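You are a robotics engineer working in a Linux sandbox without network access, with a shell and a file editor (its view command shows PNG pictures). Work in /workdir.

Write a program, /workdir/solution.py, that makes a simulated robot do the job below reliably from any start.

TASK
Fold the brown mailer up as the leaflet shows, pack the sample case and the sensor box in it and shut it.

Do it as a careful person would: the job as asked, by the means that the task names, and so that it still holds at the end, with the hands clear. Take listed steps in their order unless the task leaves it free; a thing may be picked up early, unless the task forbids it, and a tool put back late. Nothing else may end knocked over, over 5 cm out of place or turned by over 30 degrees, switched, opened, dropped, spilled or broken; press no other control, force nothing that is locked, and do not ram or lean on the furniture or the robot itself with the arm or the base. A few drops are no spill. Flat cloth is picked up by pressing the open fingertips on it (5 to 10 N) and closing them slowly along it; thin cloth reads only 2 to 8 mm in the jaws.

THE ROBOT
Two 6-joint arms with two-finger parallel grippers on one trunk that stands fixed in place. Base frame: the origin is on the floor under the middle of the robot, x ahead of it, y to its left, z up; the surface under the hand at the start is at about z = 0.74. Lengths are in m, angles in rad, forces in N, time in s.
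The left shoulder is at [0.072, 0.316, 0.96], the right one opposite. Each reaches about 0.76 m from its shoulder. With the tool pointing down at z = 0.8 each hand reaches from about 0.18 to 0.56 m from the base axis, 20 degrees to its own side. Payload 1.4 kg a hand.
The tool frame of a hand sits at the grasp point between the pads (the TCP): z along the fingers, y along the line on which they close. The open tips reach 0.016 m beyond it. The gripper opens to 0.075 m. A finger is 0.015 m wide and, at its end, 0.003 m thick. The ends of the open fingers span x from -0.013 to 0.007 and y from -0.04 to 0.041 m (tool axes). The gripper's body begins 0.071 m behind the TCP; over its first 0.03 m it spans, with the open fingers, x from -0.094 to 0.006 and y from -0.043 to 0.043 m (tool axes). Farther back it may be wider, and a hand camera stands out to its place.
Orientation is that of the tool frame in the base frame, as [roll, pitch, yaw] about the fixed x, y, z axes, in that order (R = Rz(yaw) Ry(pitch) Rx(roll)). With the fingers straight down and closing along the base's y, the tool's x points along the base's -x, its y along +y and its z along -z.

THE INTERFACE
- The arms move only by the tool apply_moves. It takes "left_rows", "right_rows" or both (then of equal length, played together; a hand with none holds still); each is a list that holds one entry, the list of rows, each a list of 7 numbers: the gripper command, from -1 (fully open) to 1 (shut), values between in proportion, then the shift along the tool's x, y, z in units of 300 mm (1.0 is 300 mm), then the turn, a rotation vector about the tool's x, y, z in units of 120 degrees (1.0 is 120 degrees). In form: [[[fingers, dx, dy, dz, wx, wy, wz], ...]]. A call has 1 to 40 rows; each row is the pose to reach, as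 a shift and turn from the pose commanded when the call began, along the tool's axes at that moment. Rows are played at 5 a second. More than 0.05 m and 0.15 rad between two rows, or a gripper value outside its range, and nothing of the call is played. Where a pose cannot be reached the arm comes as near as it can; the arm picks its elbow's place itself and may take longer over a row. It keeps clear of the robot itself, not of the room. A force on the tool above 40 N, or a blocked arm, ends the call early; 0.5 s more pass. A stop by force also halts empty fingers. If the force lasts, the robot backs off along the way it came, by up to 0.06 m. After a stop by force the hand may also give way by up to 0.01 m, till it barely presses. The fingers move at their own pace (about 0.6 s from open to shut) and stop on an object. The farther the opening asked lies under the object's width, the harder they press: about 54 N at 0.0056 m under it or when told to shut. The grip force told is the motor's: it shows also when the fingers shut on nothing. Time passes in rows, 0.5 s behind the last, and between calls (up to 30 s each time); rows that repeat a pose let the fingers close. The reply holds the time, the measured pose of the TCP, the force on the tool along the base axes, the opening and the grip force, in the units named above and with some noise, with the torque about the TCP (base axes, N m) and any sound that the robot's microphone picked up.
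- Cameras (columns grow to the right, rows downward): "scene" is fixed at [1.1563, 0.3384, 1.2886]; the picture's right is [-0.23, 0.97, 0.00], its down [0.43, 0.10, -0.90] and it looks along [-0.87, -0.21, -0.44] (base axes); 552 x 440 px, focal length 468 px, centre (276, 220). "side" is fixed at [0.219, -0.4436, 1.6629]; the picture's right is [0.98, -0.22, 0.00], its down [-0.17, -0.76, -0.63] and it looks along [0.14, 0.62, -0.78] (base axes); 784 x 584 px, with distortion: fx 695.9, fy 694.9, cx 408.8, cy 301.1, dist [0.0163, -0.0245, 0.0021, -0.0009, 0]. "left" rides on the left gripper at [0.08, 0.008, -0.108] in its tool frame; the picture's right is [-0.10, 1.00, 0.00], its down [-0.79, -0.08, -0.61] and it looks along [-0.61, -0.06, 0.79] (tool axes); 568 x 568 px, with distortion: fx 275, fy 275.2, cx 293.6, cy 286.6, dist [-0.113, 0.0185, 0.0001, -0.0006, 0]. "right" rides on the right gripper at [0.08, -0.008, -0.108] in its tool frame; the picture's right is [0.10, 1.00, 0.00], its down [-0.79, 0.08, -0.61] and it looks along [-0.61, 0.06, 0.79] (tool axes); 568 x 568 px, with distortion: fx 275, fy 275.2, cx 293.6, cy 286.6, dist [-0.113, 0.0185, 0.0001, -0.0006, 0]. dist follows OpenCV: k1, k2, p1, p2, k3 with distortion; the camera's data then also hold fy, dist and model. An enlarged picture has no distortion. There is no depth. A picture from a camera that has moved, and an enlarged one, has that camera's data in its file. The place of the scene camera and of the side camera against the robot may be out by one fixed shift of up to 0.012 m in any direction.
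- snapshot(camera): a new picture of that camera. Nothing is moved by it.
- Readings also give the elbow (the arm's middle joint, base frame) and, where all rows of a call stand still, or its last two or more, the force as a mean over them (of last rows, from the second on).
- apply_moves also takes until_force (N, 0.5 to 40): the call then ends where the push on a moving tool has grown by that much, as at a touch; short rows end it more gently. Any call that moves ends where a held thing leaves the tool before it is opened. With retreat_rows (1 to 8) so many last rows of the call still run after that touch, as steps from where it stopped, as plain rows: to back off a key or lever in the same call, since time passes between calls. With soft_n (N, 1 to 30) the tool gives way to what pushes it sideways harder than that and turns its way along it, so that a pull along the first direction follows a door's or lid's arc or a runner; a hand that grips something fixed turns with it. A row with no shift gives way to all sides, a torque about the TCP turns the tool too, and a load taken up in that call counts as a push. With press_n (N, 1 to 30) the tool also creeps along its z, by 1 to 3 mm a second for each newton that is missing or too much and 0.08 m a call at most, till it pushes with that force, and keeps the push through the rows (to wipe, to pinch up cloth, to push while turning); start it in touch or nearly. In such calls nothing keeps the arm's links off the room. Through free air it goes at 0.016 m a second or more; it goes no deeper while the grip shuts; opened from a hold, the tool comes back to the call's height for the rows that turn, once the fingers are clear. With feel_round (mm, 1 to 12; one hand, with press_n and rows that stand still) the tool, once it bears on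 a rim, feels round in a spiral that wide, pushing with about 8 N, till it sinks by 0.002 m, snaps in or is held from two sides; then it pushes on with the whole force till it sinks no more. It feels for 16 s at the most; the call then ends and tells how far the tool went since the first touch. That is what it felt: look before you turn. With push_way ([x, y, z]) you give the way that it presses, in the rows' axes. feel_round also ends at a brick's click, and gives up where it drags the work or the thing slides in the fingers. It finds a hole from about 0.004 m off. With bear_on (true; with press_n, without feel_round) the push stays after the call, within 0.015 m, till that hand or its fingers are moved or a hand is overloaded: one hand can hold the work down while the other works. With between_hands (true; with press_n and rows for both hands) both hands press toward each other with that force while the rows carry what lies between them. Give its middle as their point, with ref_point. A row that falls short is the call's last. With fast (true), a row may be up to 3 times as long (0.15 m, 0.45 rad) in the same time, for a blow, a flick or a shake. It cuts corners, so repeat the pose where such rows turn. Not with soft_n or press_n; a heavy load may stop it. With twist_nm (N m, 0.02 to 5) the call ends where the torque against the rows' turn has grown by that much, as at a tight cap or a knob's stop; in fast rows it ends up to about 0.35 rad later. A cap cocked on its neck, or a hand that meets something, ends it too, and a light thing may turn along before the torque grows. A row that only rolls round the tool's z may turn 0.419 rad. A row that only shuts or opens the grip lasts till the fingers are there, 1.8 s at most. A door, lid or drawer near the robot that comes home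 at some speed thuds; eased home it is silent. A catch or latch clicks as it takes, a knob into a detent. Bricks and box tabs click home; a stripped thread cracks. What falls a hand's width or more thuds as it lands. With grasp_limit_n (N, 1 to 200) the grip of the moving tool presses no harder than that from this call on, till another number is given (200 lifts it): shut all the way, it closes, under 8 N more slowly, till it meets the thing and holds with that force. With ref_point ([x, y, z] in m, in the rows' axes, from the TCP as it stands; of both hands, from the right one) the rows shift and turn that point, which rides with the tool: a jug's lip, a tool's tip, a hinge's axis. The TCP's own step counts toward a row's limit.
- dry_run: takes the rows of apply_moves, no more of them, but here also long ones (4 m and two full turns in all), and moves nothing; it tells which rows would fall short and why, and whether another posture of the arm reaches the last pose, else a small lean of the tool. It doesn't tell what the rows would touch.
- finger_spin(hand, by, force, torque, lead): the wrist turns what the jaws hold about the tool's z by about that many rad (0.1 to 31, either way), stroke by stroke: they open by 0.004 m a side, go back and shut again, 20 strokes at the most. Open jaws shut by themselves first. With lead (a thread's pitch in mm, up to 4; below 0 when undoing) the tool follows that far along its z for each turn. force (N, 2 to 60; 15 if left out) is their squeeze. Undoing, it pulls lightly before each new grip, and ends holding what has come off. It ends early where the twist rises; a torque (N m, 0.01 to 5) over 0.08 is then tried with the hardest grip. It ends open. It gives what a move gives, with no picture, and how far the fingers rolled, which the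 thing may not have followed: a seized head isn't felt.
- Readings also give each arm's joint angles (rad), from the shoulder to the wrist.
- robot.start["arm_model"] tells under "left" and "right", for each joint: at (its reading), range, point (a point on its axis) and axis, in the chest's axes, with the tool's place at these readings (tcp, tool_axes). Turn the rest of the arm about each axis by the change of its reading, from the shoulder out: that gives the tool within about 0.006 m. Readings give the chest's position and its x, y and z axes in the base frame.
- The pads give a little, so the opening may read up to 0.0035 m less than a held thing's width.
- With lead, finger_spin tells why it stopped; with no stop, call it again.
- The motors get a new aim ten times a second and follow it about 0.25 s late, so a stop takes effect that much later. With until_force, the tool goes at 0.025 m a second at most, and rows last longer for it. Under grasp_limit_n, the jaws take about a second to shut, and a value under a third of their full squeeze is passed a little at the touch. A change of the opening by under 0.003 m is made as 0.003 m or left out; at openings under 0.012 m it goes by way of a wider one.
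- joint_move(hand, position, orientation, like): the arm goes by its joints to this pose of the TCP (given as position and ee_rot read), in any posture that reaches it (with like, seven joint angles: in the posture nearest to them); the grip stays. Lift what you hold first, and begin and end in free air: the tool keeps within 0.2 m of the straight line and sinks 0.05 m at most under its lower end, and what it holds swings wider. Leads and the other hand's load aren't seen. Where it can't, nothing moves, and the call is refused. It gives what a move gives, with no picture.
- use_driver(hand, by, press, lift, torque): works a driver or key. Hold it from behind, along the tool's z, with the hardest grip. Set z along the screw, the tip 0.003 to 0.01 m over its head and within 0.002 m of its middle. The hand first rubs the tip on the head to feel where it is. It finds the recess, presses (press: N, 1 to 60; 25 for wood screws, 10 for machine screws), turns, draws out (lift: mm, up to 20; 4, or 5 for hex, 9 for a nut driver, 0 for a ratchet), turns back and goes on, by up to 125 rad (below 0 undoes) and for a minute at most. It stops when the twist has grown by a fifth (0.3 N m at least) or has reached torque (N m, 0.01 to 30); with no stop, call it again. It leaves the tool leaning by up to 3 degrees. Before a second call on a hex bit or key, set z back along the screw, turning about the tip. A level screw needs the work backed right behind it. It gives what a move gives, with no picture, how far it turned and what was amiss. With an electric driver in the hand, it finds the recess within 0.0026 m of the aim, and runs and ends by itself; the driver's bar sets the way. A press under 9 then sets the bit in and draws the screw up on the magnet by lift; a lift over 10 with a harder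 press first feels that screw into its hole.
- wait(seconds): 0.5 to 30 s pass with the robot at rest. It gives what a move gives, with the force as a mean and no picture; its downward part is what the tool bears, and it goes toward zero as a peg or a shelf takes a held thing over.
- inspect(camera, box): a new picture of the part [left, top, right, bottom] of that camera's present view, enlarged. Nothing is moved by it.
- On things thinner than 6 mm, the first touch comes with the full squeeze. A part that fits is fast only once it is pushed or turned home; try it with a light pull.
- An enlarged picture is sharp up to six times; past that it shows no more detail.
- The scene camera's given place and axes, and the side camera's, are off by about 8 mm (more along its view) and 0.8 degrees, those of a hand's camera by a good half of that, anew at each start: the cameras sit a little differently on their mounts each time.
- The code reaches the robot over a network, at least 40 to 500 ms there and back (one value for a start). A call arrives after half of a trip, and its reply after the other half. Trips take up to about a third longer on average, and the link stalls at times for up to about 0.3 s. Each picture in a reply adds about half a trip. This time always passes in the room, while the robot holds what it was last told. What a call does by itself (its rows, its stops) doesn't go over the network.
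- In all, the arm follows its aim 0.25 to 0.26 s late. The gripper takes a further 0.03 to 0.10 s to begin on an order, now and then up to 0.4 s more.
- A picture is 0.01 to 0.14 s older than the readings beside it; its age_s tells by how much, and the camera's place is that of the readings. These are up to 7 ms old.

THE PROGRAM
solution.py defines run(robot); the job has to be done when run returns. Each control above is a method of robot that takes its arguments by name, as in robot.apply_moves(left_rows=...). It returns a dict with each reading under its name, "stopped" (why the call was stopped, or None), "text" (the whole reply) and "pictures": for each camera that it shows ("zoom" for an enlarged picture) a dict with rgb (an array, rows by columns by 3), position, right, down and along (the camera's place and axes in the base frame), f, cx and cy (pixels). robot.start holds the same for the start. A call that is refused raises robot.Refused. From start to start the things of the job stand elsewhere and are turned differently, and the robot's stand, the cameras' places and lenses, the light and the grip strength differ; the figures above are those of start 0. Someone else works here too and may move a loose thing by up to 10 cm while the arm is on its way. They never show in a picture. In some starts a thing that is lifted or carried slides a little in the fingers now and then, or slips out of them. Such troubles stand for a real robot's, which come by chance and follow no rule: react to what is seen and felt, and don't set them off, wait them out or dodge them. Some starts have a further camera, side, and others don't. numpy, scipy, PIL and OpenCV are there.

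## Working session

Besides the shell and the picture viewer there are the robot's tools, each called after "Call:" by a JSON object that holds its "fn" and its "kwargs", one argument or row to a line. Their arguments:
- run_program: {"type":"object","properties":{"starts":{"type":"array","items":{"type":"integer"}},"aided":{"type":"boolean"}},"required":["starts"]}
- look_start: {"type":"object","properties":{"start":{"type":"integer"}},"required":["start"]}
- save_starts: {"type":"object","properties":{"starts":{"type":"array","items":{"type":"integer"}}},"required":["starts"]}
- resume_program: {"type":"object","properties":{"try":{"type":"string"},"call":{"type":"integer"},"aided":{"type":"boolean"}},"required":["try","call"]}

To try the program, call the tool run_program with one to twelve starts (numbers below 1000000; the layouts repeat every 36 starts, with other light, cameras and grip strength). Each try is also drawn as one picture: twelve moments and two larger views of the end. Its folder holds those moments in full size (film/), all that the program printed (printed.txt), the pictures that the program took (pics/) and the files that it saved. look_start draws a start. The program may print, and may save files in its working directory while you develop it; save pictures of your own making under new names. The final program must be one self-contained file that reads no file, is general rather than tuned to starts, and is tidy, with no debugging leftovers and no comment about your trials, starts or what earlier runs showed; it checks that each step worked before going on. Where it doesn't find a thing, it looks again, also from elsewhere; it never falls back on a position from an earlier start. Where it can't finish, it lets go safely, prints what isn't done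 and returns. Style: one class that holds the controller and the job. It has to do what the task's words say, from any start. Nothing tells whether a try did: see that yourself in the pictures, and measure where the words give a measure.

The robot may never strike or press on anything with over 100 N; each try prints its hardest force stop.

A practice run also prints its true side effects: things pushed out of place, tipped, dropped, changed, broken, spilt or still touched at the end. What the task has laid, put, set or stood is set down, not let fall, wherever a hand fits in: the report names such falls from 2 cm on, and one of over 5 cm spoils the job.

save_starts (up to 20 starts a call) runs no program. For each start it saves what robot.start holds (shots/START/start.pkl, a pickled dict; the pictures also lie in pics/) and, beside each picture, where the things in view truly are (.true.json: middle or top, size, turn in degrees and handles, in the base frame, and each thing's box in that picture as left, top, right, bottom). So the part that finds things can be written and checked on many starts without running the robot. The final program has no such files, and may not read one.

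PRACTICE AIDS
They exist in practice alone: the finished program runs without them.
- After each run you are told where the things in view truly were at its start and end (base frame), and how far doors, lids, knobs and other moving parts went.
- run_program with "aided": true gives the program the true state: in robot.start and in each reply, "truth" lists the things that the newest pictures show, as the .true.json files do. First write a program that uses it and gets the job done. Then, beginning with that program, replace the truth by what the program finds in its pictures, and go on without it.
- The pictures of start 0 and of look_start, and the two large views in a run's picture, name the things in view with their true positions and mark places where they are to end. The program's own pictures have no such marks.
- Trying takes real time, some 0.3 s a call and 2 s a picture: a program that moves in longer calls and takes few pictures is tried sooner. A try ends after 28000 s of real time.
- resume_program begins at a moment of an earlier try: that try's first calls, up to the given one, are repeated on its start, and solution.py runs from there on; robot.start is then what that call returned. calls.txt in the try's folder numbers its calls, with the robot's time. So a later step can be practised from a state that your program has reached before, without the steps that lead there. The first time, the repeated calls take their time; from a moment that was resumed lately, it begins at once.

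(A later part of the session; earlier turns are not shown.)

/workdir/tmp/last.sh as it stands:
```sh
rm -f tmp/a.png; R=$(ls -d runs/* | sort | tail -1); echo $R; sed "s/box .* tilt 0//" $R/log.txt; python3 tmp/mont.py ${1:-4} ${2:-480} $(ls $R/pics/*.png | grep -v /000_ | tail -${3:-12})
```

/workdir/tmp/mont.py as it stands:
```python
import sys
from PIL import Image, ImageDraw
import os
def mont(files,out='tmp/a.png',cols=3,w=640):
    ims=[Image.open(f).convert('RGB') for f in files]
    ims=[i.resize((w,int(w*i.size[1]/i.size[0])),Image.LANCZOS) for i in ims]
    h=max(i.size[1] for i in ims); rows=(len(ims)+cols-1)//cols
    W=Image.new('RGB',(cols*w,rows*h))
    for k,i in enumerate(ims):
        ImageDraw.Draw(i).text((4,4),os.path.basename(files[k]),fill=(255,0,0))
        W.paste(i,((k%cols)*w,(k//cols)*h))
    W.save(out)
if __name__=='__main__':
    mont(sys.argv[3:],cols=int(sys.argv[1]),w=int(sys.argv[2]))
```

```bash
cd /workdir && cat dev/lib2.py dev/st.py
```

```text
def _panels():
    P={'base':(None,[0,0],[0,1],[(-108.3,-66.5),(108.3,-66.5),(108.3,66.5),(-108.3,66.5)]),
       'fw':('base',[0,-66.5],[0,-1],[(-105,-130),(105,-130),(105,-66.5),(-105,-66.5)]),
       'bw':('base',[0,66.5],[0,1],[(-105,66.5),(105,66.5),(105,131.4),(-105,131.4)]),
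       'lid':('bw',[0,131.4],[0,1],[(-97,131.4),(97,131.4),(97,261.3),(-97,261.3)]),
       'flap':('lid',[0,261.3],[0,1],[(-92.3,261.3),(92.3,261.3),(92.3,305),(78,319.5),(-78,319.5),(-92.3,305)])}
    ear=[(105,69),(163,69.5),(167,73.5),(167,112),(141.5,126),(105,127.5)]
    for n,s in(('r',1),('l',-1)):
        m=lambda poly,t=1:[(x*s,y*t) for x,y in poly][::s*t]
        P[n+'fe']=('fw',[105*s,0],[s,0],m(ear,-1)); P[n+'be']=('bw',[105*s,0],[s,0],m(ear))
        P[n+'ow']=('base',[108.3*s,0],[s,0],m([(108.3,-67.3),(173.2,-67.3),(173.2,67.3),(108.3,67.3)]))
        P[n+'wt']=(n+'ow',[173.2*s,0],[s,0],m([(173.2,-63.3),(180,-63.3),(180,63.3),(173.2,63.3)]))
        P[n+'iw']=(n+'wt',[180*s,0],[s,0],m([(180,-63.3),(242,-60.3),(242,60.3),(180,63.3)]))
        P[n+'lw']=('lid',[97*s,0],[s,0],m([(97,133),(108,135),(117,139.5),(135,160),(152.5,188),(152.5,234.5),(97,253.5)]))
    return P
PANELS=_panels()
def place(name,ang):
    par,o,u,_=PANELS[name]
    if par is None: return np.eye(3),np.zeros(3)
    R,t=place(par,ang); o=np.r_[o,1.5]; r=rv(np.radians(ang.get(name,0))*np.cross(np.r_[u,0],[0,0,1]))
    return R@r,t+R@(o-r@o)
def on(name,ang,p): R,t=place(name,ang); return R@np.array(p,float)+t
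def hand_points(gap):
    pts=[]
    for z in list(np.arange(16,-52,-4.))+[-52,-65]:
        x0=np.interp(-z,[-16,28,44,52],[-6,-47,-70,-96]); t=np.interp(-z,[-16,12,52],[2.5,7.5,25])
        for x in np.linspace(x0,6,max(3,int((6-x0)/12)+2)): pts+=[[x,s*(gap/2+d),z] for s in(1,-1) for d in(0,t)]
    pts+=[[x,y,z] for x in np.linspace(-97,5,8) for y in np.linspace(-43,43,7) for z in(-65,-88)]
    pts+=[[-44+28.5*np.cos(a),28.5*np.sin(a),z] for a in np.arange(0,6.28,0.52) for z in np.arange(-95,-200,-15)]
    pts+=[[x,0,-124] for x in range(0,70,10)]+[[84+x,y,-123+z] for x in(-16,16) for y in(-18,18) for z in(-16,16)]
    return np.array(pts)
def gaps(P,ang):
    out={'table':P[:,2].min()}
    for n,(_,_,_,poly) in PANELS.items():
        R,t=place(n,ang); q=(P-t)@R; a=np.array(poly,float); e=np.roll(a,-1,0)-a; nn=np.c_[e[:,1],-e[:,0]]/np.linalg.norm(e,axis=1)[:,None]
        out[n]=np.maximum((q[:,:2]@nn.T-(a*nn).sum(1)).max(1),abs(q[:,2]-1.5)-1.5).min()
    return out
HAND={1:'right',-1:'left'}; LET={1:'r',-1:'l'}; UP=np.array([0,0,1.])
def lean(x,ox=0,oy=0):
    """tool axes for fingers leaning toward +x by ox and +y by oy degrees"""
    return frame(-np.array([np.tan(np.radians(ox)),np.tan(np.radians(oy)),1]),x)
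class Bot3(Bot2):
    def sync(s,r=None):
        for t in (r or s.r).get('truth',[]):
            if t['name']=='brown mailer': s.cb=np.r_[t['centre'][:2],0.74]; s.Rb=Rz(np.radians(t['yaw'])); s.tilt=t['tilt']
            elif 'now' in t:
                n=t['name'].replace('brown mailer ',''); n={'lid':'lid'}.get(n) or ('flap' if 'flap' in n else ''.join(w[0] for w in n.split())); s.ang[n]=t['now']
    def state(s): return f"box {(s.cb[:2]*1e3).round()} {np.degrees(np.arctan2(s.Rb[1,0],s.Rb[0,0])):.1f}"+(f' tilt {s.tilt}' if s.tilt else '')+' '+' '.join(f'{n}={a:.0f}' for n,a in s.ang.items() if abs(a)>0.5 and abs(a-s.told.get(n,0))>1.5 or abs(a-s.told.get(n,0))>3)
    def rep(s,h=None,tag=''):
        s.sync(); txt=''
        if h:
            p,R=s.true(h); pd,Rd=s.des[h]; txt=f"{h[0]} err {(s.Rb.T@(p-pd)*1e3).round().astype(int)} F {s.force(h).round(1)}"+(f" gap {s.r[h+'_finger_gap']*1e3:.1f}" if 0.0005<s.r[h+'_finger_gap']<0.074 else '')
        st=s.state(); box,rest=st.split(' ',1)[0],st
        box=st[:st.index(']')+7]; s.say(s.n,tag,txt,st[len(box):] if box==s.told.get('box') else st); s.told=dict(s.ang,box=box)
    def P(s,at,R,gap,pt=(0,0,16)):
        Rw=s.Rb@R; return (s.cb+s.Rb@np.array(at,float)/1e3-Rw@np.array(pt,float)/1e3,Rw,1-2*gap/75)
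    def rel(s,h,d,gap=None):
        p,R=s.des[h]; return (p+s.Rb@np.array(d,float)/1e3,R,s.grip[h] if gap is None else 1-2*gap/75)
    def go(s,h,way,F=None,**k):
        if s.check:
            for w in s.path0(h,way):
                g=gaps(((hand_points(37.5*(1-w[2]))/1e3@w[1].T+w[0])-s.cb)@s.Rb*1e3,s.ang); bad={n:round(d) for n,d in g.items() if d<2 and n not in s.check}
                if bad: s.say('TOUCH',s.n+1,bad); break
        return s.mv(**{h:way},F={} if F is None else {h:s.Rb@np.array(F,float)},**k)
    def force(s,h):
        q=joints(s.r,h); p,R,ps,ax=fk(h,q,True); J=np.cross(ax,p+0.012*R[:,2]-ps); tau=KP*(ik(h,*s.cmd[h])-q-0.7*s.dir[h]*FRICTION); w=1/(KP*FRICTION)
        return s.Rb.T@np.linalg.lstsq(np.r_[J*w[:,None],np.eye(3)/30],np.r_[tau*w,0,0,0],rcond=None)[0]
    def err(s,h,pt=(0,0,16)):
        p,R=s.true(h); pd,Rd=s.des[h]; return s.Rb.T@(p-pd+(R-Rd)@np.array(pt)/1e3)*1e3
    def stiff(s,h):
        p,R,ps,ax=fk(h,s.q[h],True); J=np.cross(ax,p-ps); return s.Rb.T@np.linalg.inv(J.T@(J/KP[:,None]))@s.Rb/1e3
    def fix(s,h,mask=(1,1,1),tol=1.5,n=4,fmax=15):
        for i in range(n):
            e=s.err(h)*mask
            if np.linalg.norm(e)<tol or FAKE: break
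            F=s.Rb.T@s.F[h]-(s.stiff(h)@e)*mask; F*=min(1,fmax/np.linalg.norm(F)); s.go(h,[(None,)],F=F,hold=2)
    def touch(s,h,up=0.5):
        s.go(h,[s.rel(h,[0,0,-7])],step=0.002,hold=0); e=s.err(h); s.say('touch at',e[2]-7)
        s.go(h,[s.rel(h,[0,0,(7 if FAKE else e[2])+up])],hold=1); return 0 if FAKE else e[2]-7
    def path0(s,h,way):
        keep=s.cmd[h]; s.cmd[h]=s.des[h]; P=s.path(h,way,0.008,0.1,0); s.cmd[h]=keep; return P
    def see(s,centre=None,w=130,tag=''):
        c=s.side; P=s.cb+s.Rb@(np.array([0,0,.03]) if centre is None else np.array(centre)/1e3)
        q=np.array([c['right'],c['down'],c['along']])@(P-c['position']); u=np.array([c['cx'],c['cy']])+c['f']*q[:2]/q[2]
        s.n+=1; s.r['truth']=s.robot.inspect(camera='side',box=[int(u[0]-w),int(u[1]-w*0.75),int(u[0]+w),int(u[1]+w*0.75)]).get('truth',[]); s.rep(None,'see '+tag)
    def scene(s,centre=None,w=70,tag=''):
        c=s.scn; P=s.cb+s.Rb@(np.array([0,0,.03]) if centre is None else np.array(centre)/1e3)
        q=np.array([c['right'],c['down'],c['along']])@(P-c['position']); u=np.array([c['cx'],c['cy']])+c['f']*q[:2]/q[2]
        s.n+=1; s.r['truth']=s.robot.inspect(camera='scene',box=[int(u[0]-w),int(u[1]-w*0.75),int(u[0]+w),int(u[1]+w*0.75)]).get('truth',[]); s.rep(None,'scene '+tag)
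    def cam(s,h,tag=''): s.snap(h); s.rep(None,'cam '+tag)
def run(robot):
    b=Bot3(robot,pickle.load(open('/workdir/tmp/calb14.pkl','rb'))); b.check=()
    if FROM: b.restore('/workdir/runs/'+FROM+'.pkl')
    else:
        b.side,b.scn=({k:v for k,v in robot.start['pictures'][c].items() if k!='rgb'} for c in('side','scene'))
        b.cb=np.array([0.366,0.078,0.74]); b.Rb=Rz(np.radians(-94.05)); b.ang={}; b.told={}; b.tilt=0
    if type(robot).__name__=='Fake': robot.fake(b)
    for st in STAGES: b.say('==',st); eval(st); b.save(''.join(c for c in st.replace('(b','',1) if c.isalnum() or c=='-'))
FAKE=False
NAT=[0,-1,0]
def hold(b,s,xy,x=NAT,F=20,ox=0,oy=0,z=120):
    h=HAND[s]; R=lean(x,ox,oy); xy=list(xy)
    b.go(h,[b.P(xy+[z],R,0),b.P(xy+[20],R,0)],F=[0,0,0],step=0.03); b.go(h,[b.P(xy+[4],R,0)],step=0.006,hold=0)
    b.go(h,[(None,)],F=[0,0,-F],hold=3)
def free(b,s,z=110):
    h=HAND[s]; b.go(h,[(None,)],F=[0,0,0],hold=3); b.go(h,[b.rel(h,[0,0,z])],step=0.03)
def drag(b,X=0.39,Y=0.0):
    R=lean(NAT,0,-18); pts={'left':[-90,0],'right':[90,0]}
    b.mv(**{h:[b.P(p+[120],R,0),b.P(p+[20],R,0)] for h,p in pts.items()},step=0.03)
    b.mv(**{h:[b.P(p+[4],R,0)] for h,p in pts.items()},step=0.006)
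    b.mv(**{h:[(None,)] for h in pts},F={h:[0,0,-3] for h in pts},hold=3); b.see()
    for i in range(3):
        D=Rz(-np.pi/2)@b.Rb.T; c=np.array([X,Y,0.74])
        b.mv(**{h:[(c+D@(b.des[h][0]-b.cb),D@b.des[h][1])] for h in pts},step=0.008); b.rep('left'); b.rep('right')
        if FAKE: b.cb=c; b.Rb=Rz(-np.pi/2)
    b.mv(**{h:[b.rel(h,[0,0,100])] for h in pts},F={h:[0,0,0] for h in pts}); b.see()
def arcpose(b,O,u,x,gap):
    O=np.array(O,float); u=np.array(u,float); sy=np.sign(frame(-UP,x)[:,1]@u)
    def P(a,r,t,dz=0,gap=gap):
        a,t=np.radians([a,t]); return b.P(O+r*(np.cos(a)*u+np.sin(a)*UP)+dz*UP,frame(-np.cos(t)*UP-np.sin(t)*u,x),gap,(0,sy*gap/2,16))
    return P
def pry(b,s,O,u,x,r,A=35,f=6,t=5):
    h=HAND[s]; P=arcpose(b,O,u,x,75); u=np.array(u,float)
    b.go(h,[P(0,r+12,t,100),P(0,r+12,t,15)],step=0.03); b.go(h,[P(0,r+9,t,-1),P(0,r,t,-1)],step=0.003,hold=0)
    b.go(h,[(None,)],F=-f*u-2*UP,hold=3); b.snap(h); a=np.radians(A)
    b.go(h,[P(a,r,t) for a in np.linspace(0,A,4)[1:]],step=0.008,F=-f*(np.cos(a/2)*u+np.sin(a/2)*UP)); b.rep(h,'pried')
    b.go(h,[P(A,r+25,t)],F=[0,0,0]); b.rep(h,'rel'); return P
def sweep(b,s,P,r0,r,A):
    h=HAND[s]; b.go(h,[P(15,r0+25,25),P(0,r0+15,25,6)]+[P(a,r,25,3) for a in range(0,A+1,15)],step=0.008); b.rep(h,'swept')
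    b.go(h,[P(a,r,25,3) for a in range(A,59,-15)]+[P(50,r0+15,25),P(55,r0+35,15,10)],step=0.015); b.rep(h,'rel')
def holdl(b): hold(b,-1,[-85,10],ox=-18)
def front(b):
    for f,t in((6,5),(10,5),(14,5),(10,12)):
        P=pry(b,1,[55,-66.5,0],[0,-1,0],[1,0,0],63.5,f=f,t=t); b.cam('right')
        if b.ang.get('fw',0)>5 or FAKE: break
    else: raise Exception
    sweep(b,1,P,63.5,48,135); b.see()
    if FAKE: b.ang['fw']=60
def frontear(b,s):
    h=HAND[s]; n=LET[s]+'fe'; R=lean([s,0,0],25*s,-10)
    def P(a,r=42,up=42,off=3): return b.P(on(n,{'fw':b.ang['fw'],n:a},[s*(105+r),-66.5-up,-off]),R,0)
    b.go(h,[P(-20,50,120,10),P(-20,50,42,10)],step=0.025); b.see([100*s,-60,30],80)
    b.go(h,[P(a) for a in range(0,136,15)],step=0.008); b.rep(h,'swept'); b.see([100*s,-60,30],80)
    b.go(h,[P(a) for a in range(120,44,-15)]+[P(45,50,130,5)],step=0.015); b.rep(h,'rel')
def backear(b,s):
    P=pry(b,s,[105*s,92,0],[s,0,0],NAT,62); sweep(b,s,P,62,48,135); b.see()
def slow(b,f,t,dz):
    h='right'; u=np.array([0,-1.,0]); r=63.5; P=arcpose(b,[40,-66.5,0],u,[1,0,0],75)
    b.go(h,[P(0,r+12,t,40),P(0,r+12,t,15)],F=[0,0,0],step=0.03); b.go(h,[P(0,r+9,t,dz),P(0,r,t,dz)],step=0.003,hold=0)
    b.go(h,[(None,)],F=-f*u-2*UP,hold=3); R=frame(-UP,[1,0,0]); tipzoom(b,h,(0,37.5*np.sign(R[:,1]@u),16),25)
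    for k in range(9):
        b.go(h,[P(0,r,t,dz+1.5*k)],F=-f*u,hold=0); b.sync(); p,R=b.true(h)
        tip=b.Rb.T@(p+R@[0,0.0375*np.sign((b.Rb.T@R)[:,1]@u),0.016]-b.cb)*1e3
        b.say(k,tip.round(1),b.ang.get('fw'),b.r['right_force'],np.degrees(Rot.from_matrix(R@b.des[h][1].T).as_rotvec()).round(1))
        if tip[1]>-122: break
        if k in(3,6): tipzoom(b,h,(0,37.5*np.sign((b.Rb.T@R)[:,1]@u),16),25)
def trial(b,f,t,A,k,x=80,n=3):
    h='right'; u=np.array([0,-1.,0]); r=63.5; P=arcpose(b,[x,-66.5,0],u,[1,0,0],75)
    b.go(h,[P(0,r+12,t,40),P(0,r+12,t,15)],F=[0,0,0],step=0.03); b.go(h,[P(0,r+9,t,-1),P(0,r,t,-1)],step=0.003,hold=0)
    b.go(h,[(None,)],F=-f*u-2*UP,hold=3); b.snap(h); b.rep(h,str(b.r['right_force'])); a=np.radians(A)
    b.go(h,[P(a,r,t-k*a) for a in np.linspace(0,A,n+1)[1:]],step=0.02,turn=0.14,F=-f*(np.cos(a/2)*u+np.sin(a/2)*UP),hold=0); b.rep(h,f'{b.r["right_force"]} pried {b.ang.get("fw")}')
    b.go(h,[P(A,r+25,t-k*A)],F=[0,0,0]); b.rep(h,f'rel {b.ang.get("fw")}')
    assert b.ang.get('fw',0)<4
def ear(b,s,t):
    P=pry(b,s,[105*s,92*t,0],[s,0,0],NAT,62); sweep(b,s,P,62,48,135)
    if FAKE: b.ang[LET[s]+('be' if t>0 else 'fe')]=60
def crank(b,s,t,A=90,keep=False):
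    h=HAND[s]; w='bw' if t>0 else 'fw'; n=LET[s]+w[0]+'e'; a0=b.ang.get(w,0)
    def P(a,gap,up=0): return b.P(on(n,{w:a,n:90},[s*158,t*92,1.5])+[0,0,up],lean(NAT,0,-(10+25*a/90 if t>0 else 10)),gap,(0,0,4))
    b.go(h,[P(a0,75,60),P(a0,75)],step=0.02); b.go(h,[P(a0,0)],hold=4,kw=dict(grasp_limit_n=6)); b.rep(h,'pinch')
    for a in range(30,A+1,30):
        b.go(h,[P(v,0) for v in(a-20,a-10,a)],step=0.005); b.rep(h,f'{a} {b.r[h+"_force"]}')
    b.see(w=170)
    if FAKE: b.ang[w]=45
    if keep: return
    b.go(h,[P(v,0) for v in(80,70,60)],step=0.008); b.go(h,[P(60,60)],hold=3,kw=dict(grasp_limit_n=200)); b.go(h,[P(60,60,70)]); b.see(w=170)
def shift(b,s,xy,*a,**k): free(b,s,40); hold(b,s,xy,*a,z=40,**k)
def crank(b,s,t,A=90,keep=False,l0=0,l1=-42,lim=3,g=0):
    h=HAND[s]; w='bw' if t>0 else 'fw'; n=LET[s]+w[0]+'e'; a0=b.ang.get(w,0)
    def P(a,gap,up=0): return b.P(on(n,{w:a,n:90},[s*160,t*103,1.5])+[0,0,up],lean(NAT,0,l0+(l1-l0)*a/90),gap,(0,0,12))
    b.go(h,[P(a0,75,40),P(a0,75)],step=0.02); b.go(h,[P(a0,14)],hold=3); b.go(h,[P(a0,g)],hold=6,kw=dict(grasp_limit_n=lim)); b.rep(h,f'pinch {b.r[h+"_finger_force"]} {b.r[h+"_finger_gap"]}')
    for a in range(15,A+1,15):
        b.go(h,[P(v,g) for v in(a-10,a-5,a)],step=0.005); b.rep(h,f'{a} {b.r[h+"_force"]} {b.r[h+"_moment"]} {b.r[h+"_finger_force"]}')
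    b.see(w=170)
    if FAKE: b.ang[w]=45
    if keep: return
    b.go(h,[P(v,g) for v in(80,70,60)],step=0.008); b.go(h,[P(60,60)],hold=3,kw=dict(grasp_limit_n=200)); b.go(h,[P(60,60,30)]); b.see(w=170)
def front(b):
    for f,t,A in((7,6,40),(9,8,45),(5,8,45)):
        P=pry(b,1,[80,-66.5,0],[0,-1,0],[1,0,0],63.5,f=f,t=t,A=A); b.cam('right')
        if b.ang.get('fw',0)>5 or FAKE: break
    else: raise Exception
    sweep(b,1,P,63.5,48,135); b.see()
    if FAKE: b.ang['fw']=60
def diag(b,f,t,A):
    h='right'; u=np.array([0,-1.,0]); r=63.5; P=arcpose(b,[80,-66.5,0],u,[1,0,0],75)
    b.go(h,[P(0,r+12,t,40),P(0,r+12,t,15)],F=[0,0,0],step=0.03); b.go(h,[P(0,r+9,t,-1),P(0,r,t,-1)],step=0.003,hold=0); b.rep(h,'at')
    b.go(h,[(None,)],F=-f*u-2*UP,hold=3); b.snap(h); b.rep(h,f"{b.r['right_force']} {np.degrees(Rot.from_matrix(b.true(h)[1]@b.des[h][1].T).as_rotvec()).round(1)}")
    b.go(h,[P(A,r,t)],step=0.008,F=-f*u,hold=0); b.rep(h,f'{b.r["right_force"]} pried {b.ang.get("fw")}')
    b.go(h,[P(A,r+25,t)],F=[0,0,0])
def pe(b,s,t,y=100,**k): pry(b,s,[105*s,y*t,0],[s,0,0],NAT,62,**k)
def spat(b,s=1,t=60,psi=45,A=40,r=50,xin=110):
    h=HAND[s]; ps,tt=np.radians([psi,t]); u=np.array([s*np.cos(ps),-np.sin(ps),0]); x=np.array([-s*np.sin(ps),-np.cos(ps),0])
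    R=frame(-np.cos(tt)*UP-np.sin(tt)*u,x); pt=(0,37.5*np.sign(R[:,1]@u),16)
    def P(X,a=0,dz=2,r=r): return b.P(on('fw',{'fw':a},[X*s,-66.5-r,0])+dz*UP,rv([-np.radians(a/2),0,0])@R,75,pt)
    b.go(h,[P(185,0,50),P(180,0,15)],step=0.02); b.go(h,[P(178)],step=0.004,F=[0,0,-1]); b.snap(h); b.rep(h,'down')
    b.go(h,[P(130)],step=0.008); b.rep(h,'in'); b.go(h,[P(xin)],step=0.004); b.snap(h); b.rep(h,'in')
    for a in range(10,A+1,10): b.go(h,[P(xin-a/5,a)],step=0.005,F=[0,0,1]); b.rep(h,f'{a} {b.r[h+"_force"]}')
    b.see([100,-90,20],90); b.go(h,[P(xin,15),P(150,10),P(190,10,20)],F=[0,0,0],step=0.012); b.rep(h,'out')
    b.go(h,[b.P([150,-130,90],lean(NAT),75)]); b.see()
def diag(b,f,t,k=0,x=80,As=(12,18,24,30,36,42)):
    h='right'; u=np.array([0,-1.,0]); r=63.5; P=arcpose(b,[x,-66.5,0],u,[1,0,0],75)
    b.go(h,[P(0,r+12,t,60),P(0,r+12,t,15)],F=[0,0,0],step=0.03); b.go(h,[P(0,r+9,t,-1),P(0,r,t,-1)],step=0.003,hold=0)
    b.go(h,[(None,)],F=-f*u-2*UP,hold=3); b.snap(h)
    for A in As:
        a=np.radians(A); b.go(h,[P(A,r,t-k*A)],step=0.008,F=-f*(np.cos(a)*u+np.sin(a)*UP)+3*UP,hold=0); b.sync()
        p,R=b.true(h); tip=b.Rb.T@(p+R@[0,0.0375*np.sign((b.Rb.T@R)[:,1]@u),0.016]-b.cb)*1e3
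        b.say(A,b.ang['fw'],'tip angle %.1f r %.1f x %.1f'%(np.degrees(np.arctan2(tip[2],-tip[1]-66.5)),np.hypot(tip[2],tip[1]+66.5),tip[0]),b.r['right_force'],np.degrees(Rot.from_matrix(R@b.des[h][1].T).as_rotvec()).round(1))
        if A>12 and b.ang['fw']<3 and not FAKE: break
    b.go(h,[P(A,r+25,t)],F=[0,0,0]); b.rep(h)
    assert b.ang['fw']<4
def zipf(b,t=40,A=40,p=9,d0=36,d1=24):
    h='right'; u=np.array([0,-1.,0])
    def P(d,a,r,dz=1.5): return arcpose(b,[105+d,-66.5,0],u,[1,0,0],75)(a,r,t,dz)
    b.go(h,[P(d0,0,72,40),P(d0,0,72,15)],step=0.025); b.go(h,[P(d0,0,70)],step=0.004,F=[0,0,-1]); b.go(h,[P(d0,0,61-p)],step=0.004); b.snap(h); b.rep(h,'in')
    b.go(h,[P(d1,8,61-p)],step=0.004,F=[0,0,0]); b.rep(h,'slid')
    for a in range(20,A+1,10): b.go(h,[P(d1,a,61-p-a/4)],step=0.005); b.rep(h,f'{a} {b.r[h+"_force"]}')
    b.snap(h); b.go(h,[P(d1,20,50),P(d1,10,72,5)],step=0.012); b.rep(h,'out')
    if FAKE: b.ang['fw']=15
def frontw(b,x=45,A=135):
    P=arcpose(b,[x,-66.5,0],[0,-1,0],[1,0,0],75); h='right'
    b.go(h,[P(0,74,25,4)]+[P(a,48,25,2) for a in range(0,31,15)],step=0.008); b.rep(h,'swept')
    for A0 in(45,90): b.go(h,[P(a,48,25,2) for a in range(A0,A0+46,15)],step=0.008); b.rep(h,f'swept {b.r[h+"_force"]}')
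    b.see(); b.go(h,[P(a,48,25,3) for a in range(A,59,-15)]+[P(50,78,25),P(55,100,15,10)],step=0.015); b.rep(h,'rel')
    if FAKE: b.ang['fw']=62
def spatb(b,t=60,r=50,As=(10,20,40,60,80,100),roll=0.0):
    h='right'; tt=np.radians(t); u=np.array([1.,0,0]); R=frame(-np.cos(tt)*UP-np.sin(tt)*u,NAT); pt=(0,37.5*np.sign(R[:,1]@u),16)
    def P(X,a=0,dz=2,r=r): return b.P(on('bw',{'bw':a},[X,66.5+r,0])+dz*UP+[0,4*np.sin(np.radians(a)),0],R,75,pt)
    b.go(h,[P(185,0,60),P(180,0,15)],step=0.02); b.go(h,[P(178,r=40)],step=0.004,F=[0,0,-1]); b.snap(h); b.rep(h,'down')
    b.go(h,[P(145,r=40),P(125)],step=0.008); b.rep(h,'in'); b.go(h,[P(112)],step=0.004); b.snap(h); b.rep(h,'in'); a0=0
    for a in As: b.go(h,[P(max(85,112-v),v) for v in np.linspace(a0,a,3)[1:]],step=0.006,F=[0,0,0]); b.rep(h,f'{a} {b.r[h+"_force"]}'); a0=a
    b.see(w=170); b.go(h,[P(85,v) for v in range(a0,39,-10)]+[P(190,40)],step=0.012); b.rep(h,'out'); b.see(w=170)
def probe(b):
    import re; rng=np.random.default_rng(0); out=[]; h='right'
    while len(out)<70:
        R=lean(Rz(rng.uniform(-np.pi,np.pi))@[1,0,0],rng.uniform(-50,15),rng.uniform(-50,30)); p=np.array([0.40,rng.uniform(-0.42,0.08),rng.uniform(0.76,0.93)])
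        P=[p-[0.008*k,0,0] for k in range(40)]; P=[q for q in P if margin(ik(h,q,R))>0.02]
        if len(P)<15 or P[0][0]<0.33 or P[0][0]-P[-1][0]>0.008*len(P): continue
        if min(apart(spheres(h,ik(h,q,R),0.075),spheres('left',b.q['left'],0.075)) for q in P)<0.02: continue
        t=dry(b,right=[(q,R,-1) for q in P])['text']; m=re.search(r"row (\d+): ([^;]*);",t)
        out.append((P,R,m and (int(m[1]),m[2])))
    pickle.dump(out,open('beam.pkl','wb')); b.say(t[:600])
def zipf(b,t=27,A=40,p=7,d0=40,d1=24):
    h='right'; u=np.array([0,-1.,0])
    def P(d,a,r,dz=0): return arcpose(b,[105+d,-66.5,0],u,[1,0,0],75)(a,r,t,dz+z0)
    z0=1; b.go(h,[P(d0,0,70,40),P(d0,0,70,15)],step=0.025); b.go(h,[P(d0,0,70)],step=0.004); b.fix(h,(1,1,0)); z0+=b.touch(h)+1
    b.go(h,[P(d0,0,59-p)],step=0.004); b.rep(h,'in'); b.fix(h,(1,1,0)); b.snap(h); b.rep(h,'in')
    b.go(h,[P(d1,8,61-p)],step=0.004); b.rep(h,'slid'); b.fix(h); b.rep(h,'slid')
    for a in range(16,A+1,8): b.go(h,[P(d1,a,61-p-a/5)],step=0.005); b.fix(h,n=2); b.rep(h,f'{a} {b.ang["fw"]}')
    b.snap(h); b.go(h,[P(d1,20,50),P(d1,10,72,5)],step=0.012,F=[0,0,0]); b.rep(h,'out')
    if FAKE: b.ang['fw']=15
    assert b.ang['fw']>5
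def frontw(b,x=45,A=135):
    P=arcpose(b,[x,-66.5,0],[0,-1,0],[1,0,0],75); h='right'
    b.go(h,[P(0,74,25,7),P(0,52,25,7)],step=0.008); b.fix(h); b.rep(h,'in')
    for a in range(15,A+1,15): b.go(h,[P(a,50,25,3)],step=0.006); b.fix(h,n=1); b.rep(h,f'{a}')
    b.see(); b.go(h,[P(a,48,25,3) for a in range(A,59,-15)]+[P(50,78,25),P(55,100,15,10)],step=0.015,F=[0,0,0]); b.rep(h,'rel')
    if FAKE: b.ang['fw']=62
def work(b,h,P0,P1):
    dq=ik(h,*P1[:2])-ik(h,*P0[:2]); return float(KP*(ik(h,*b.cmd[h])-joints(b.r,h))@dq)
def crank(b,s,t,l0,A,d=30,r=35,e=90,F=6,base=False):
    h=HAND[s]; w='bw' if t>0 else 'fw'; n=LET[s]+w[0]+'e'; a0=b.ang.get(w,0)
    def P(a,gap,up=0):
        R=lean(NAT,0,l0-t*(a-a0)); return b.P(on(n,{w:a,n:e},[s*(105+d),t*(66.5+r),1.5])-R[:,2]*up,R,gap)
    b.go(h,[P(a0,75,70)],step=0.02)
    if base:
        b.go(h,[P(a0,75,40)]); W=[]
        for a in range(10,A+1,10): b.go(h,[(P(a,75)[0]+[0,0,0.06],P(a,75)[1])],step=0.005); W.append(work(b,h,P(a-.5,0),P(a+.5,0))*57.3)
        b.say('base',np.round(W,2)); b.go(h,[P(a0,75,70)],step=0.02)
    b.go(h,[P(a0,75)],step=0.02); b.go(h,[P(a0,0)],hold=4); b.snap(h); b.rep(h,'pinch')
    for a in range(int(a0)+10,A+1,10):
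        b.go(h,[P(a-5,0),P(a,0)],step=0.005,F=[0,0,-F]); b.rep(h,f'{a} M {work(b,h,P(a-.5,0),P(a+.5,0))*57.3+F*(P(a+.5,0)[0]-P(a-.5,0)[0])[2]*57.3:.2f} rot {np.degrees(b.Rb.T@Rot.from_matrix(b.true(h)[1]@b.des[h][1].T).as_rotvec()).round()}')
    b.see(w=170); a1=a*0.5-5
    for v in np.linspace(a,a1,5)[1:]: b.go(h,[P(v,0)],step=0.005); b.rep(h,f'{v:.0f} M {work(b,h,P(v-.5,0),P(v+.5,0))*57.3+F*(P(v+.5,0)[0]-P(v-.5,0)[0])[2]*57.3:.2f}')
    b.go(h,[P(a1,60)],hold=3,F=[0,0,0]); b.go(h,[P(a1,60,70)]); b.see(w=170)
    if FAKE: b.ang[w]=a1
def park(b,s): b.go(HAND[s],[(np.array([0.33,-0.33*s,0.92]),b.des[HAND[s]][1])],step=0.04)
def earpose(b,s,t,l0,d=35,r=35,e=90):
    w='bw' if t>0 else 'fw'; n=LET[s]+w[0]+'e'; a0=b.ang.get(w,0)
    def P(a,gap,up=0):
        R=lean(NAT,0,l0-t*(a-a0)); return b.P(on(n,{w:a,n:e},[s*(105+d),t*(66.5+r),1.5])-R[:,2]*up,R,gap)
    return P
def turned(b,pose,w,d=(0,0,0),about=None):
    p,R,g=pose; W=rv(b.Rb@np.radians(w)); c=p if about is None else b.cb+b.Rb@np.array(about)/1e3
    return (c+W@(p-c)+b.Rb@np.array(d)/1e3,W@R,g)
def liftfront(b):
    P=earpose(b,1,1,-10); b.go('right',[P(0,75,70),P(0,75)],step=0.02); b.go('right',[P(0,0)],hold=4); b.rep('right','pinch')
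    b.go('left',[(None,)],F=[0,0,0],hold=3); b.go('left',[b.rel('left',[0,0,70])],step=0.03)
    Q=arcpose(b,[-60,-66.5,0],[0,-1,0],[-1,0,0],75); b.go('left',[Q(0,72,15,90)],step=0.03)
    b.go('left',[Q(0,74,27,30),Q(0,74,27,7)],step=0.01); c=(b.cb,b.Rb)
    b.go('right',[turned(b,P(0,0),[-4,0,0],[0,0,35])],step=0.006); b.scene(w=110); b.cb,b.Rb=c
    b.go('left',[Q(0,48,27,7)],step=0.005); b.fix('left'); b.rep('left','under'); b.cb,b.Rb=c; b.snap('left')
    b.go('right',[P(0,0)],step=0.006); b.go('right',[P(0,50)],hold=3); b.go('right',[P(0,50,60)],step=0.02); b.scene(w=110); b.cb,b.Rb=c
    hold(b,1,[45,20],Rz(0.5)@NAT,25,ox=20,z=90); b.rep('right','held')
def frontw(b,s=-1,x=60,A=135):
    P=arcpose(b,[x*s,-66.5,0],[0,-1,0],[s,0,0],75); h=HAND[s]
    for a in range(30,A+1,15): b.go(h,[P(a,48,25,3)],step=0.006,F=[0,3*np.sin(np.radians(a)),3*np.cos(np.radians(a))]); b.rep(h,f'{a}')
    b.see(); b.go(h,[P(a,48,25,3) for a in range(A,59,-15)]+[P(50,78,25),P(55,100,15,10)],step=0.015,F=[0,0,0]); b.rep(h,'rel')
    if FAKE: b.ang['fw']=62
def frontw(b,s=-1,x=65,A=135):
    P=arcpose(b,[x*s,-66.5,0],[0,-1,0],[s,0,0],75); h=HAND[s]
    b.go(h,[P(0,54,27,8),P(10,46,27,6)],step=0.005,F=[0,3,1]); b.rep(h,'in')
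    for a in list(range(30,A,30))+[A]: b.go(h,[P(v,48,25,3) for v in(a-15,a)],step=0.006,F=[0,3*np.sin(np.radians(a)),2*np.cos(np.radians(a))]); b.rep(h,f'{a}')
    b.see(); b.go(h,[P(a,48,25,3) for a in range(A,59,-15)]+[P(50,78,25),P(55,100,15,10)],step=0.015,F=[0,0,0]); b.rep(h,'rel')
    if FAKE: b.ang['fw']=62
def frontear(b,s,A=135):
    h=HAND[s]; n=LET[s]+'fe'; R=lean([s,0,0],25*s,-10)
    def P(a,r=42,up=42,off=4): return b.P(on(n,{'fw':b.ang['fw'],n:a},[s*(105+r),-66.5-up,-off]),R,0)
    b.go(h,[P(-20,50,120,10),P(-20,50,42,10)],step=0.025); b.snap(h)
    b.go(h,[P(a) for a in range(0,A+1,15)],step=0.008); b.rep(h,'swept')
    b.go(h,[P(a) for a in range(A,44,-15)]+[P(45,50,130,5)],step=0.015); b.rep(h,'rel')
    if FAKE: b.ang[n]=65
```

Call:
{"fn": "resume_program", "kwargs": {
  "try": "032_start14",
  "call": 41,
  "aided": true
}}

```text
start 14: the program crashed; ended at 94 s after 9 calls; force stops 0; side effects: mailer is still touched; picture: runs/033_start14/film.png
truly, at the start (base frame, m): brown mailer middle [0.366, 0.078, 0.741], turned -94.0 degrees; sample case middle [0.484, 0.337, 0.749], turned -36.0 degrees; brown mailer inside top [0.37, 0.078, 0.743], turned -94.0 degrees; sensor box middle [0.458, -0.275, 0.75], turned -55.0 degrees; brown mailer right wall top middle [0.352, -0.098, 0.741], turned to 0.0 degrees (shut 90.0, open 0.0); brown mailer right outer wall middle [0.355, -0.062, 0.741], turned to 0.0 degrees (shut 90.0, open 0.0); brown mailer right inner wall middle [0.349, -0.133, 0.741], turned to 0.0 degrees (shut 90.0, open 0.0); brown mailer right front ear middle [0.258, -0.049, 0.741], turned to -0.0 degrees (shut 90.0, open 0.0); brown mailer right back ear middle [0.453, -0.063, 0.741], turned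 to 0.0 degrees (shut 90.0, open 0.0); brown mailer front wall middle [0.267, 0.086, 0.741], turned to 0.0 degrees (shut 90.0, open 0.0); brown mailer back wall middle [0.465, 0.071, 0.741], turned to -0.0 degrees (shut 90.0, open 0.0); brown mailer right lid wing middle [0.554, -0.058, 0.741], turned to 0.0 degrees (shut 90.0, open 0.0); brown mailer left inner wall middle [0.382, 0.29, 0.741], turned to 0.0 degrees (shut 90.0, open 0.0); brown mailer lid middle [0.562, 0.063, 0.741], turned to -0.0 degrees (shut 90.0, open 0.0); brown mailer left front ear middle [0.278, 0.22, 0.741], turned to -0.0 degrees (shut 90.0, open 0.0); brown mailer left wall top middle [0.379, 0.255, 0.741], turned to 0.0 degrees (shut 90.0, open 0.0)
truly, at the end (base frame, m): brown mailer middle [0.411, 0.002, 0.741], turned -96.0 degrees; sample case middle [0.484, 0.337, 0.749], turned -36.0 degrees; brown mailer inside top [0.415, 0.002, 0.743], turned -96.0 degrees; sensor box middle [0.467, -0.294, 0.75], turned -60.0 degrees; brown mailer left front ear middle [0.328, 0.146, 0.742], turned to 0.0 degrees (shut 90.0, open 0.0); brown mailer right outer wall middle [0.396, -0.138, 0.742], turned to 0.0 degrees (shut 90.0, open 0.0); brown mailer back wall middle [0.51, -0.008, 0.741], turned to 0.0 degrees (shut 90.0, open 0.0); brown mailer right back ear middle [0.496, -0.124, 0.769], turned to 67.2 degrees (shut 90.0, open 0.0); brown mailer front wall middle [0.313, 0.012, 0.742], turned to 0.1 degrees (shut 90.0, open 0.0); brown mailer right wall top middle [0.393, -0.174, 0.742], turned to 0.8 degrees (shut 90.0, open 0.0); brown mailer right front ear middle [0.3, -0.122, 0.742], turned to 0.0 degrees (shut 90.0, open 0.0); brown mailer right inner wall middle [0.389, -0.209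, 0.743], turned to 1.0 degrees (shut 90.0, open 0.0); brown mailer left outer wall middle [0.426, 0.142, 0.741], turned to -0.0 degrees (shut 90.0, open 0.0); brown mailer left wall top middle [0.43, 0.178, 0.742], turned to 0.2 degrees (shut 90.0, open 0.0); brown mailer left inner wall middle [0.433, 0.213, 0.742], turned to 0.0 degrees (shut 90.0, open 0.0); brown mailer lid middle [0.606, -0.019, 0.741], turned to -0.0 degrees (shut 90.0, open 0.0)
truly, parts that move: brown mailer right wall top turns from 90 (shut) to 0 (open) degrees: 0 at the start, 0 to 2.8 on the way, 0.8 at the end; brown mailer right outer wall turns from 90 (shut) to 0 (open) degrees: 0 at the start, -0.1 to 6.1 on the way, 0 at the end; brown mailer right inner wall turns from 90 (shut) to 0 (open) degrees: 0 at the start, 0 to 2.3 on the way, 1 at the end; brown mailer right front ear turns from 90 (shut) to 0 (open) degrees: -0 at the start, -0 to -0 on the way, 0 at the end; brown mailer right back ear turns from 90 (shut) to 0 (open) degrees: 0 at the start, 0 to 131 on the way, 67.2 at the end; brown mailer front wall turns from 90 (shut) to 0 (open) degrees: 0 at the start, 0 to 8.7 on the way, 0.1 at the end; brown mailer back wall turns from 90 (shut) to 0 (open) degrees: -0 at the start, -0.5 to 7.6 on the way, 0 at the end; brown mailer right lid wing turns from 90 (shut) to 0 (open) degrees: 0 at the start, 0 to 0.1 on the way, 0.1 at the end
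Traceback (most recent call last):
  File "solution.py", line 283, in run
    for st in STAGES: b.say('==',st); eval(st); b.save(''.join(c for c in st.replace('(b','',1) if c.isalnum() or c=='-'))
                                      ~~~~^^^^
  File "<string>", line 1, in <module>
  File "solution.py", line 504, in frontear
    b.go(h,[P(-20,50,120,10),P(-20,50,42,10)],step=0.025); b.snap(h)
    ~~~~^^^^^^^^^^^^^^^^^^^^^^^^^^^^^^^^^^^^^^^^^^^^^^^^^
  File "solution.py", line 249, in go
    return s.mv(**{h:way},F={} if F is None else {h:s.Rb@np.array(F,float)},**k)
           ~~~~^^^^^^^^^^^^^^^^^^^^^^^^^^^^^^^^^^^^^^^^^^^^^^^^^^^^^^^^^^^^^^^^^
  File "solution.py", line 137, in mv
    assert 'out of reach' not in r['text']
           ^^^^^^^^^^^^^^^^^^^^^^^^^^^^^^^
AssertionError
```

```bash
cd /workdir && sh tmp/last.sh 4 400 4; cat dev/fake.py tmp/off.py
```

```text
runs/033_start14
== frontw(b)
42 in l err [  2 -12  -8] F [-1.3  5.4  0.6] box [408.   1.] -94.0 row=0 rwt=1
43 30 l err [5 7 7] F [-0.3 -0.5  3. ] box [411.   2.] -96.0 fw=0
44 60 l err [ 5 13  8] F [-0.3  0.1 -0.1]  
45 90 l err [ 4 12  5] F [-0.4  1.2 -1.7]  
46 120 l err [ 2 10  2] F [0.  0.2 0.2]  
47 135 l err [ 1  4 -1] F [-0.3  1.3 -1.9]  
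48 see    
49 rel l err [ 1  1 -2] F [-0.4 -0.3 -0.7]  
CHECKPOINT frontw 49
== frontear(b,-1)
CLEARBODY 50 left -1
   > left hand out of reach, approached as far as the arm can: row 7 (row 7: the arm would meet the robot's body; short by 0.024 m and 0.052 rad)
import sys,os,pickle
src=open('/workdir/solution.py').read(); exec(src); FAKE=True
class Fake:
    def __init__(s,n):
        s.start=pickle.load(open(f'/workdir/shots/{n}/start.pkl','rb'))
    def fake(s,b): s.pose=dict(b.cmd); s.r=dict(b.r); s.r['text']=''; s.r['truth']=[]; s.r['stopped']=None
    def apply_moves(s,**k):
        for h in SIDE:
            if h+'_rows' in k:
                w=k[h+'_rows'][0][-1]; p,R=s.pose[h]; p=p+R@np.array(w[1:4])*0.3; R=R@rv(np.array(w[4:])*np.radians(120)); s.pose[h]=(p,R)
                s.r[h+'_position']=list(p); s.r[h+'_ee_rot']=list(Rot.from_matrix(R).as_euler('xyz')); s.r[h+'_joint angles']=list(np.insert(ik(h,p,R),2,0)); s.r[h+'_finger_gap']=0.0375*(1-w[0])
        return dict(s.r)
    def inspect(s,**k): return {'pictures':{'zoom':None}}
    def snapshot(s,camera): return {'pictures':{camera:None}}
    def wait(s,**k): return dict(s.r)
os.makedirs('/workdir/tmp/fake',exist_ok=True); os.chdir('/workdir/tmp/fake')
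try: run(Fake(14))
finally:
    out=[]
    for l in open('log.txt'):
        if l.startswith(('LIMIT','CLEAR','TOUCH','==')) and not(out and l[:8]==out[-1][:8]=='LIMIT '+l[6:8]): out.append(l.replace('np.float64','').replace('np.int64',''))
    print(''.join(out)[:2500])
for f in 'lib0 kin0 lib1 col0 lib2 st'.split(): exec(open(f'/workdir/dev/{f}.py').read())
class B(Bot3):
    def __init__(s,X=0.393,Y=0,yaw=-90): s.cb=np.array([X,Y,0.74]); s.Rb=Rz(np.radians(yaw)); s.ang={}
def gapof(w): return 37.5*(1-w[2])
def sph(h,w):
    q=ik(h,*w[:2]); return None if margin(q)<0.03 else spheres(h,q,gapof(w)/1e3)
def pg(b,w,ang,skip=()):
    g=gaps(((hand_points(gapof(w))/1e3@w[1].T+w[0])-b.cb)@b.Rb*1e3,ang); return min((d,n) for n,d in g.items() if n not in skip)
def ok(h,w):
    q=ik(h,*w[:2]); return margin(q)>0.05 and selfgap(h,q,gapof(w)/1e3)>0.012
def best_hold(b,s,other,angs,xs,ys,n=5):
    h=HAND[s]; O=np.vstack([sph(HAND[-s],w) for w in other]); out=[]
    for x in xs:
      for y in ys:
        for yaw in(-30,0,30,60,90,110):
          for ox in(0,12,24):
            for oy in(-24,-12,0,12):
                w=b.P([x,y,3],lean(Rz(np.radians(s*yaw))@NAT,s*ox,oy),0)
                if ok(h,w): out.append((min(apart(sph(h,w),O)*1e3,25)-0.1*np.hypot(ox,oy),x,y,yaw,ox,oy,w))
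    out.sort(key=lambda t:-t[0]); res=[]
    for o in out[:60]:
        g=min(pg(b,o[-1],a,('table','base','low','row')) for a in angs); res.append((round(min(o[0],g[0])),round(o[0]),round(g[0]),g[1])+o[1:6])
    res.sort(reverse=True)
    for r in res[:n]: print(r)
```

View /workdir/runs/033_start14/film.png

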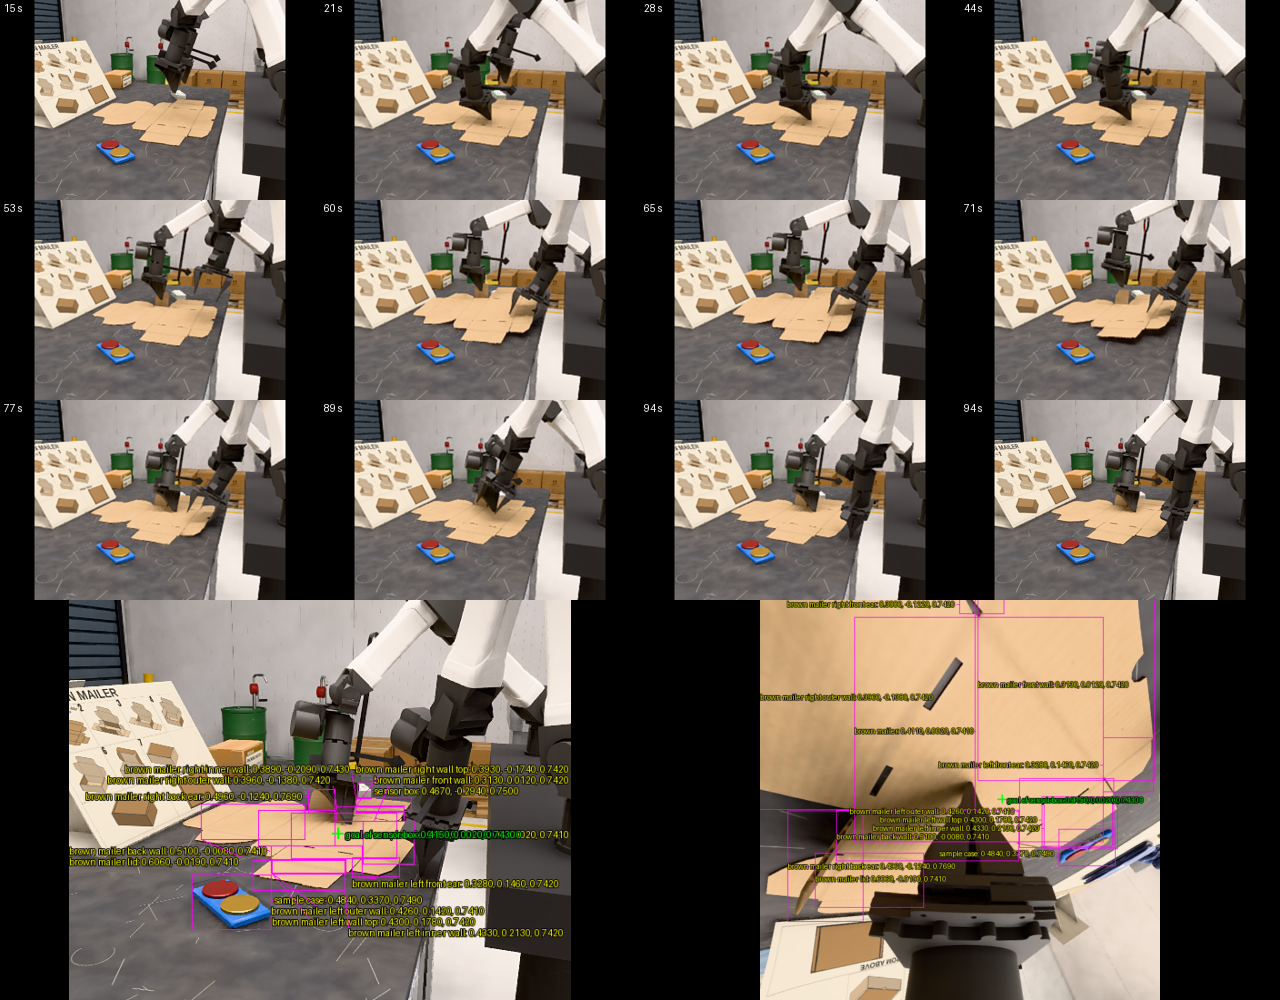

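```bash
cd /workdir && cat runs/032_start14/log.txt; ls runs/032_start14/pics runs/033_start14/pics; ls start0 start0/pics; ls shots/14 shots/14/pics
```

```text
== ear(b,1,1)
17 pried r err [ 1 -1 -5] F [-5.5 -0.4 -0.2] box [392.   1.] -90.0 rbe=27
18 rel r err [ 0 -2 -4] F [ 0.3 -0.2 -1. ]  rbe=7
19 swept r err [ 3 -1  1] F [-1.   0.5 -0.3]  rbe=131
20 rel r err [-4  0  1] F [ 0.7 -0.2  0.6]  rbe=67
CHECKPOINT ear11 20
== liftfront(b)
22 pinch r err [ 0 -2 -3] F [ 0.4 -0.   0.3] gap 2.2  rbe=90
28 scene   box [390.  -1.] -89.0 tilt 7 rbe=83
33 under l err [ 0  1 -2] F [-0.8  0.4  4. ] box [395.  -3.] -90.0 tilt 8 
38 scene   box [398.  -4.] -91.0 tilt 5 row=2 rwt=2 rbe=67 riw=2 fw=2
41 held r err [-1  0 -4] F [  0.1  -0.3 -22.8] box [406.   0.] -93.0 row=6 fw=9
CHECKPOINT liftfront 41
== frontw(b)
42 30 l err [ 4 11 10] F [-0.4  0.2 -0.6] box [406.   0.] -94.0 fw=0
43 45 l err [ 4 13 10] F [-0.1  0.4 -0.7]  
44 60 l err [ 5 15 11] F [0.  0.1 0.1]  
45 75 l err [ 5 12  7] F [-0.3  1.7 -2.3]  
46 90 l err [ 4 12  5] F [-0.3  0.6 -0.9]  
47 105 l err [ 3 10  3] F [-0.4  0.3 -0.6]  
CLEARANCE 48 (np.float64(0.0074133778138367815), np.int64(58), np.int64(15))
48 120 l err [2 6 0] F [-0.4  1.5 -2.3]  
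CLEARANCE 49 (np.float64(0.008799469100111576), np.int64(58), np.int64(15))
49 135 l err [ 1  1 -4] F [-0.4  1.3 -1.9]  
50 see    
51 rel l err [1 1 0] F [-0.4  0.  -1.4]  
CHECKPOINT frontw 51
runs/032_start14/pics:
022_right.json
022_right.png
037_zoom.json
037_zoom.png
045_left.json
045_left.png
050_zoom.json
050_zoom.png
065_zoom.json
065_zoom.png

runs/033_start14/pics:
064_zoom.json
064_zoom.png
start0:
pics

start0/pics:
000_left.json
000_left.png
000_right.json
000_right.png
000_scene.json
000_scene.png
000_side.json
000_side.png
shots/14:
pics
start.pkl

shots/14/pics:
000_left.json
000_left.png
000_left.true.json
000_right.json
000_right.png
000_right.true.json
000_scene.json
000_scene.png
000_scene.true.json
000_side.json
000_side.png
000_side.true.json
```

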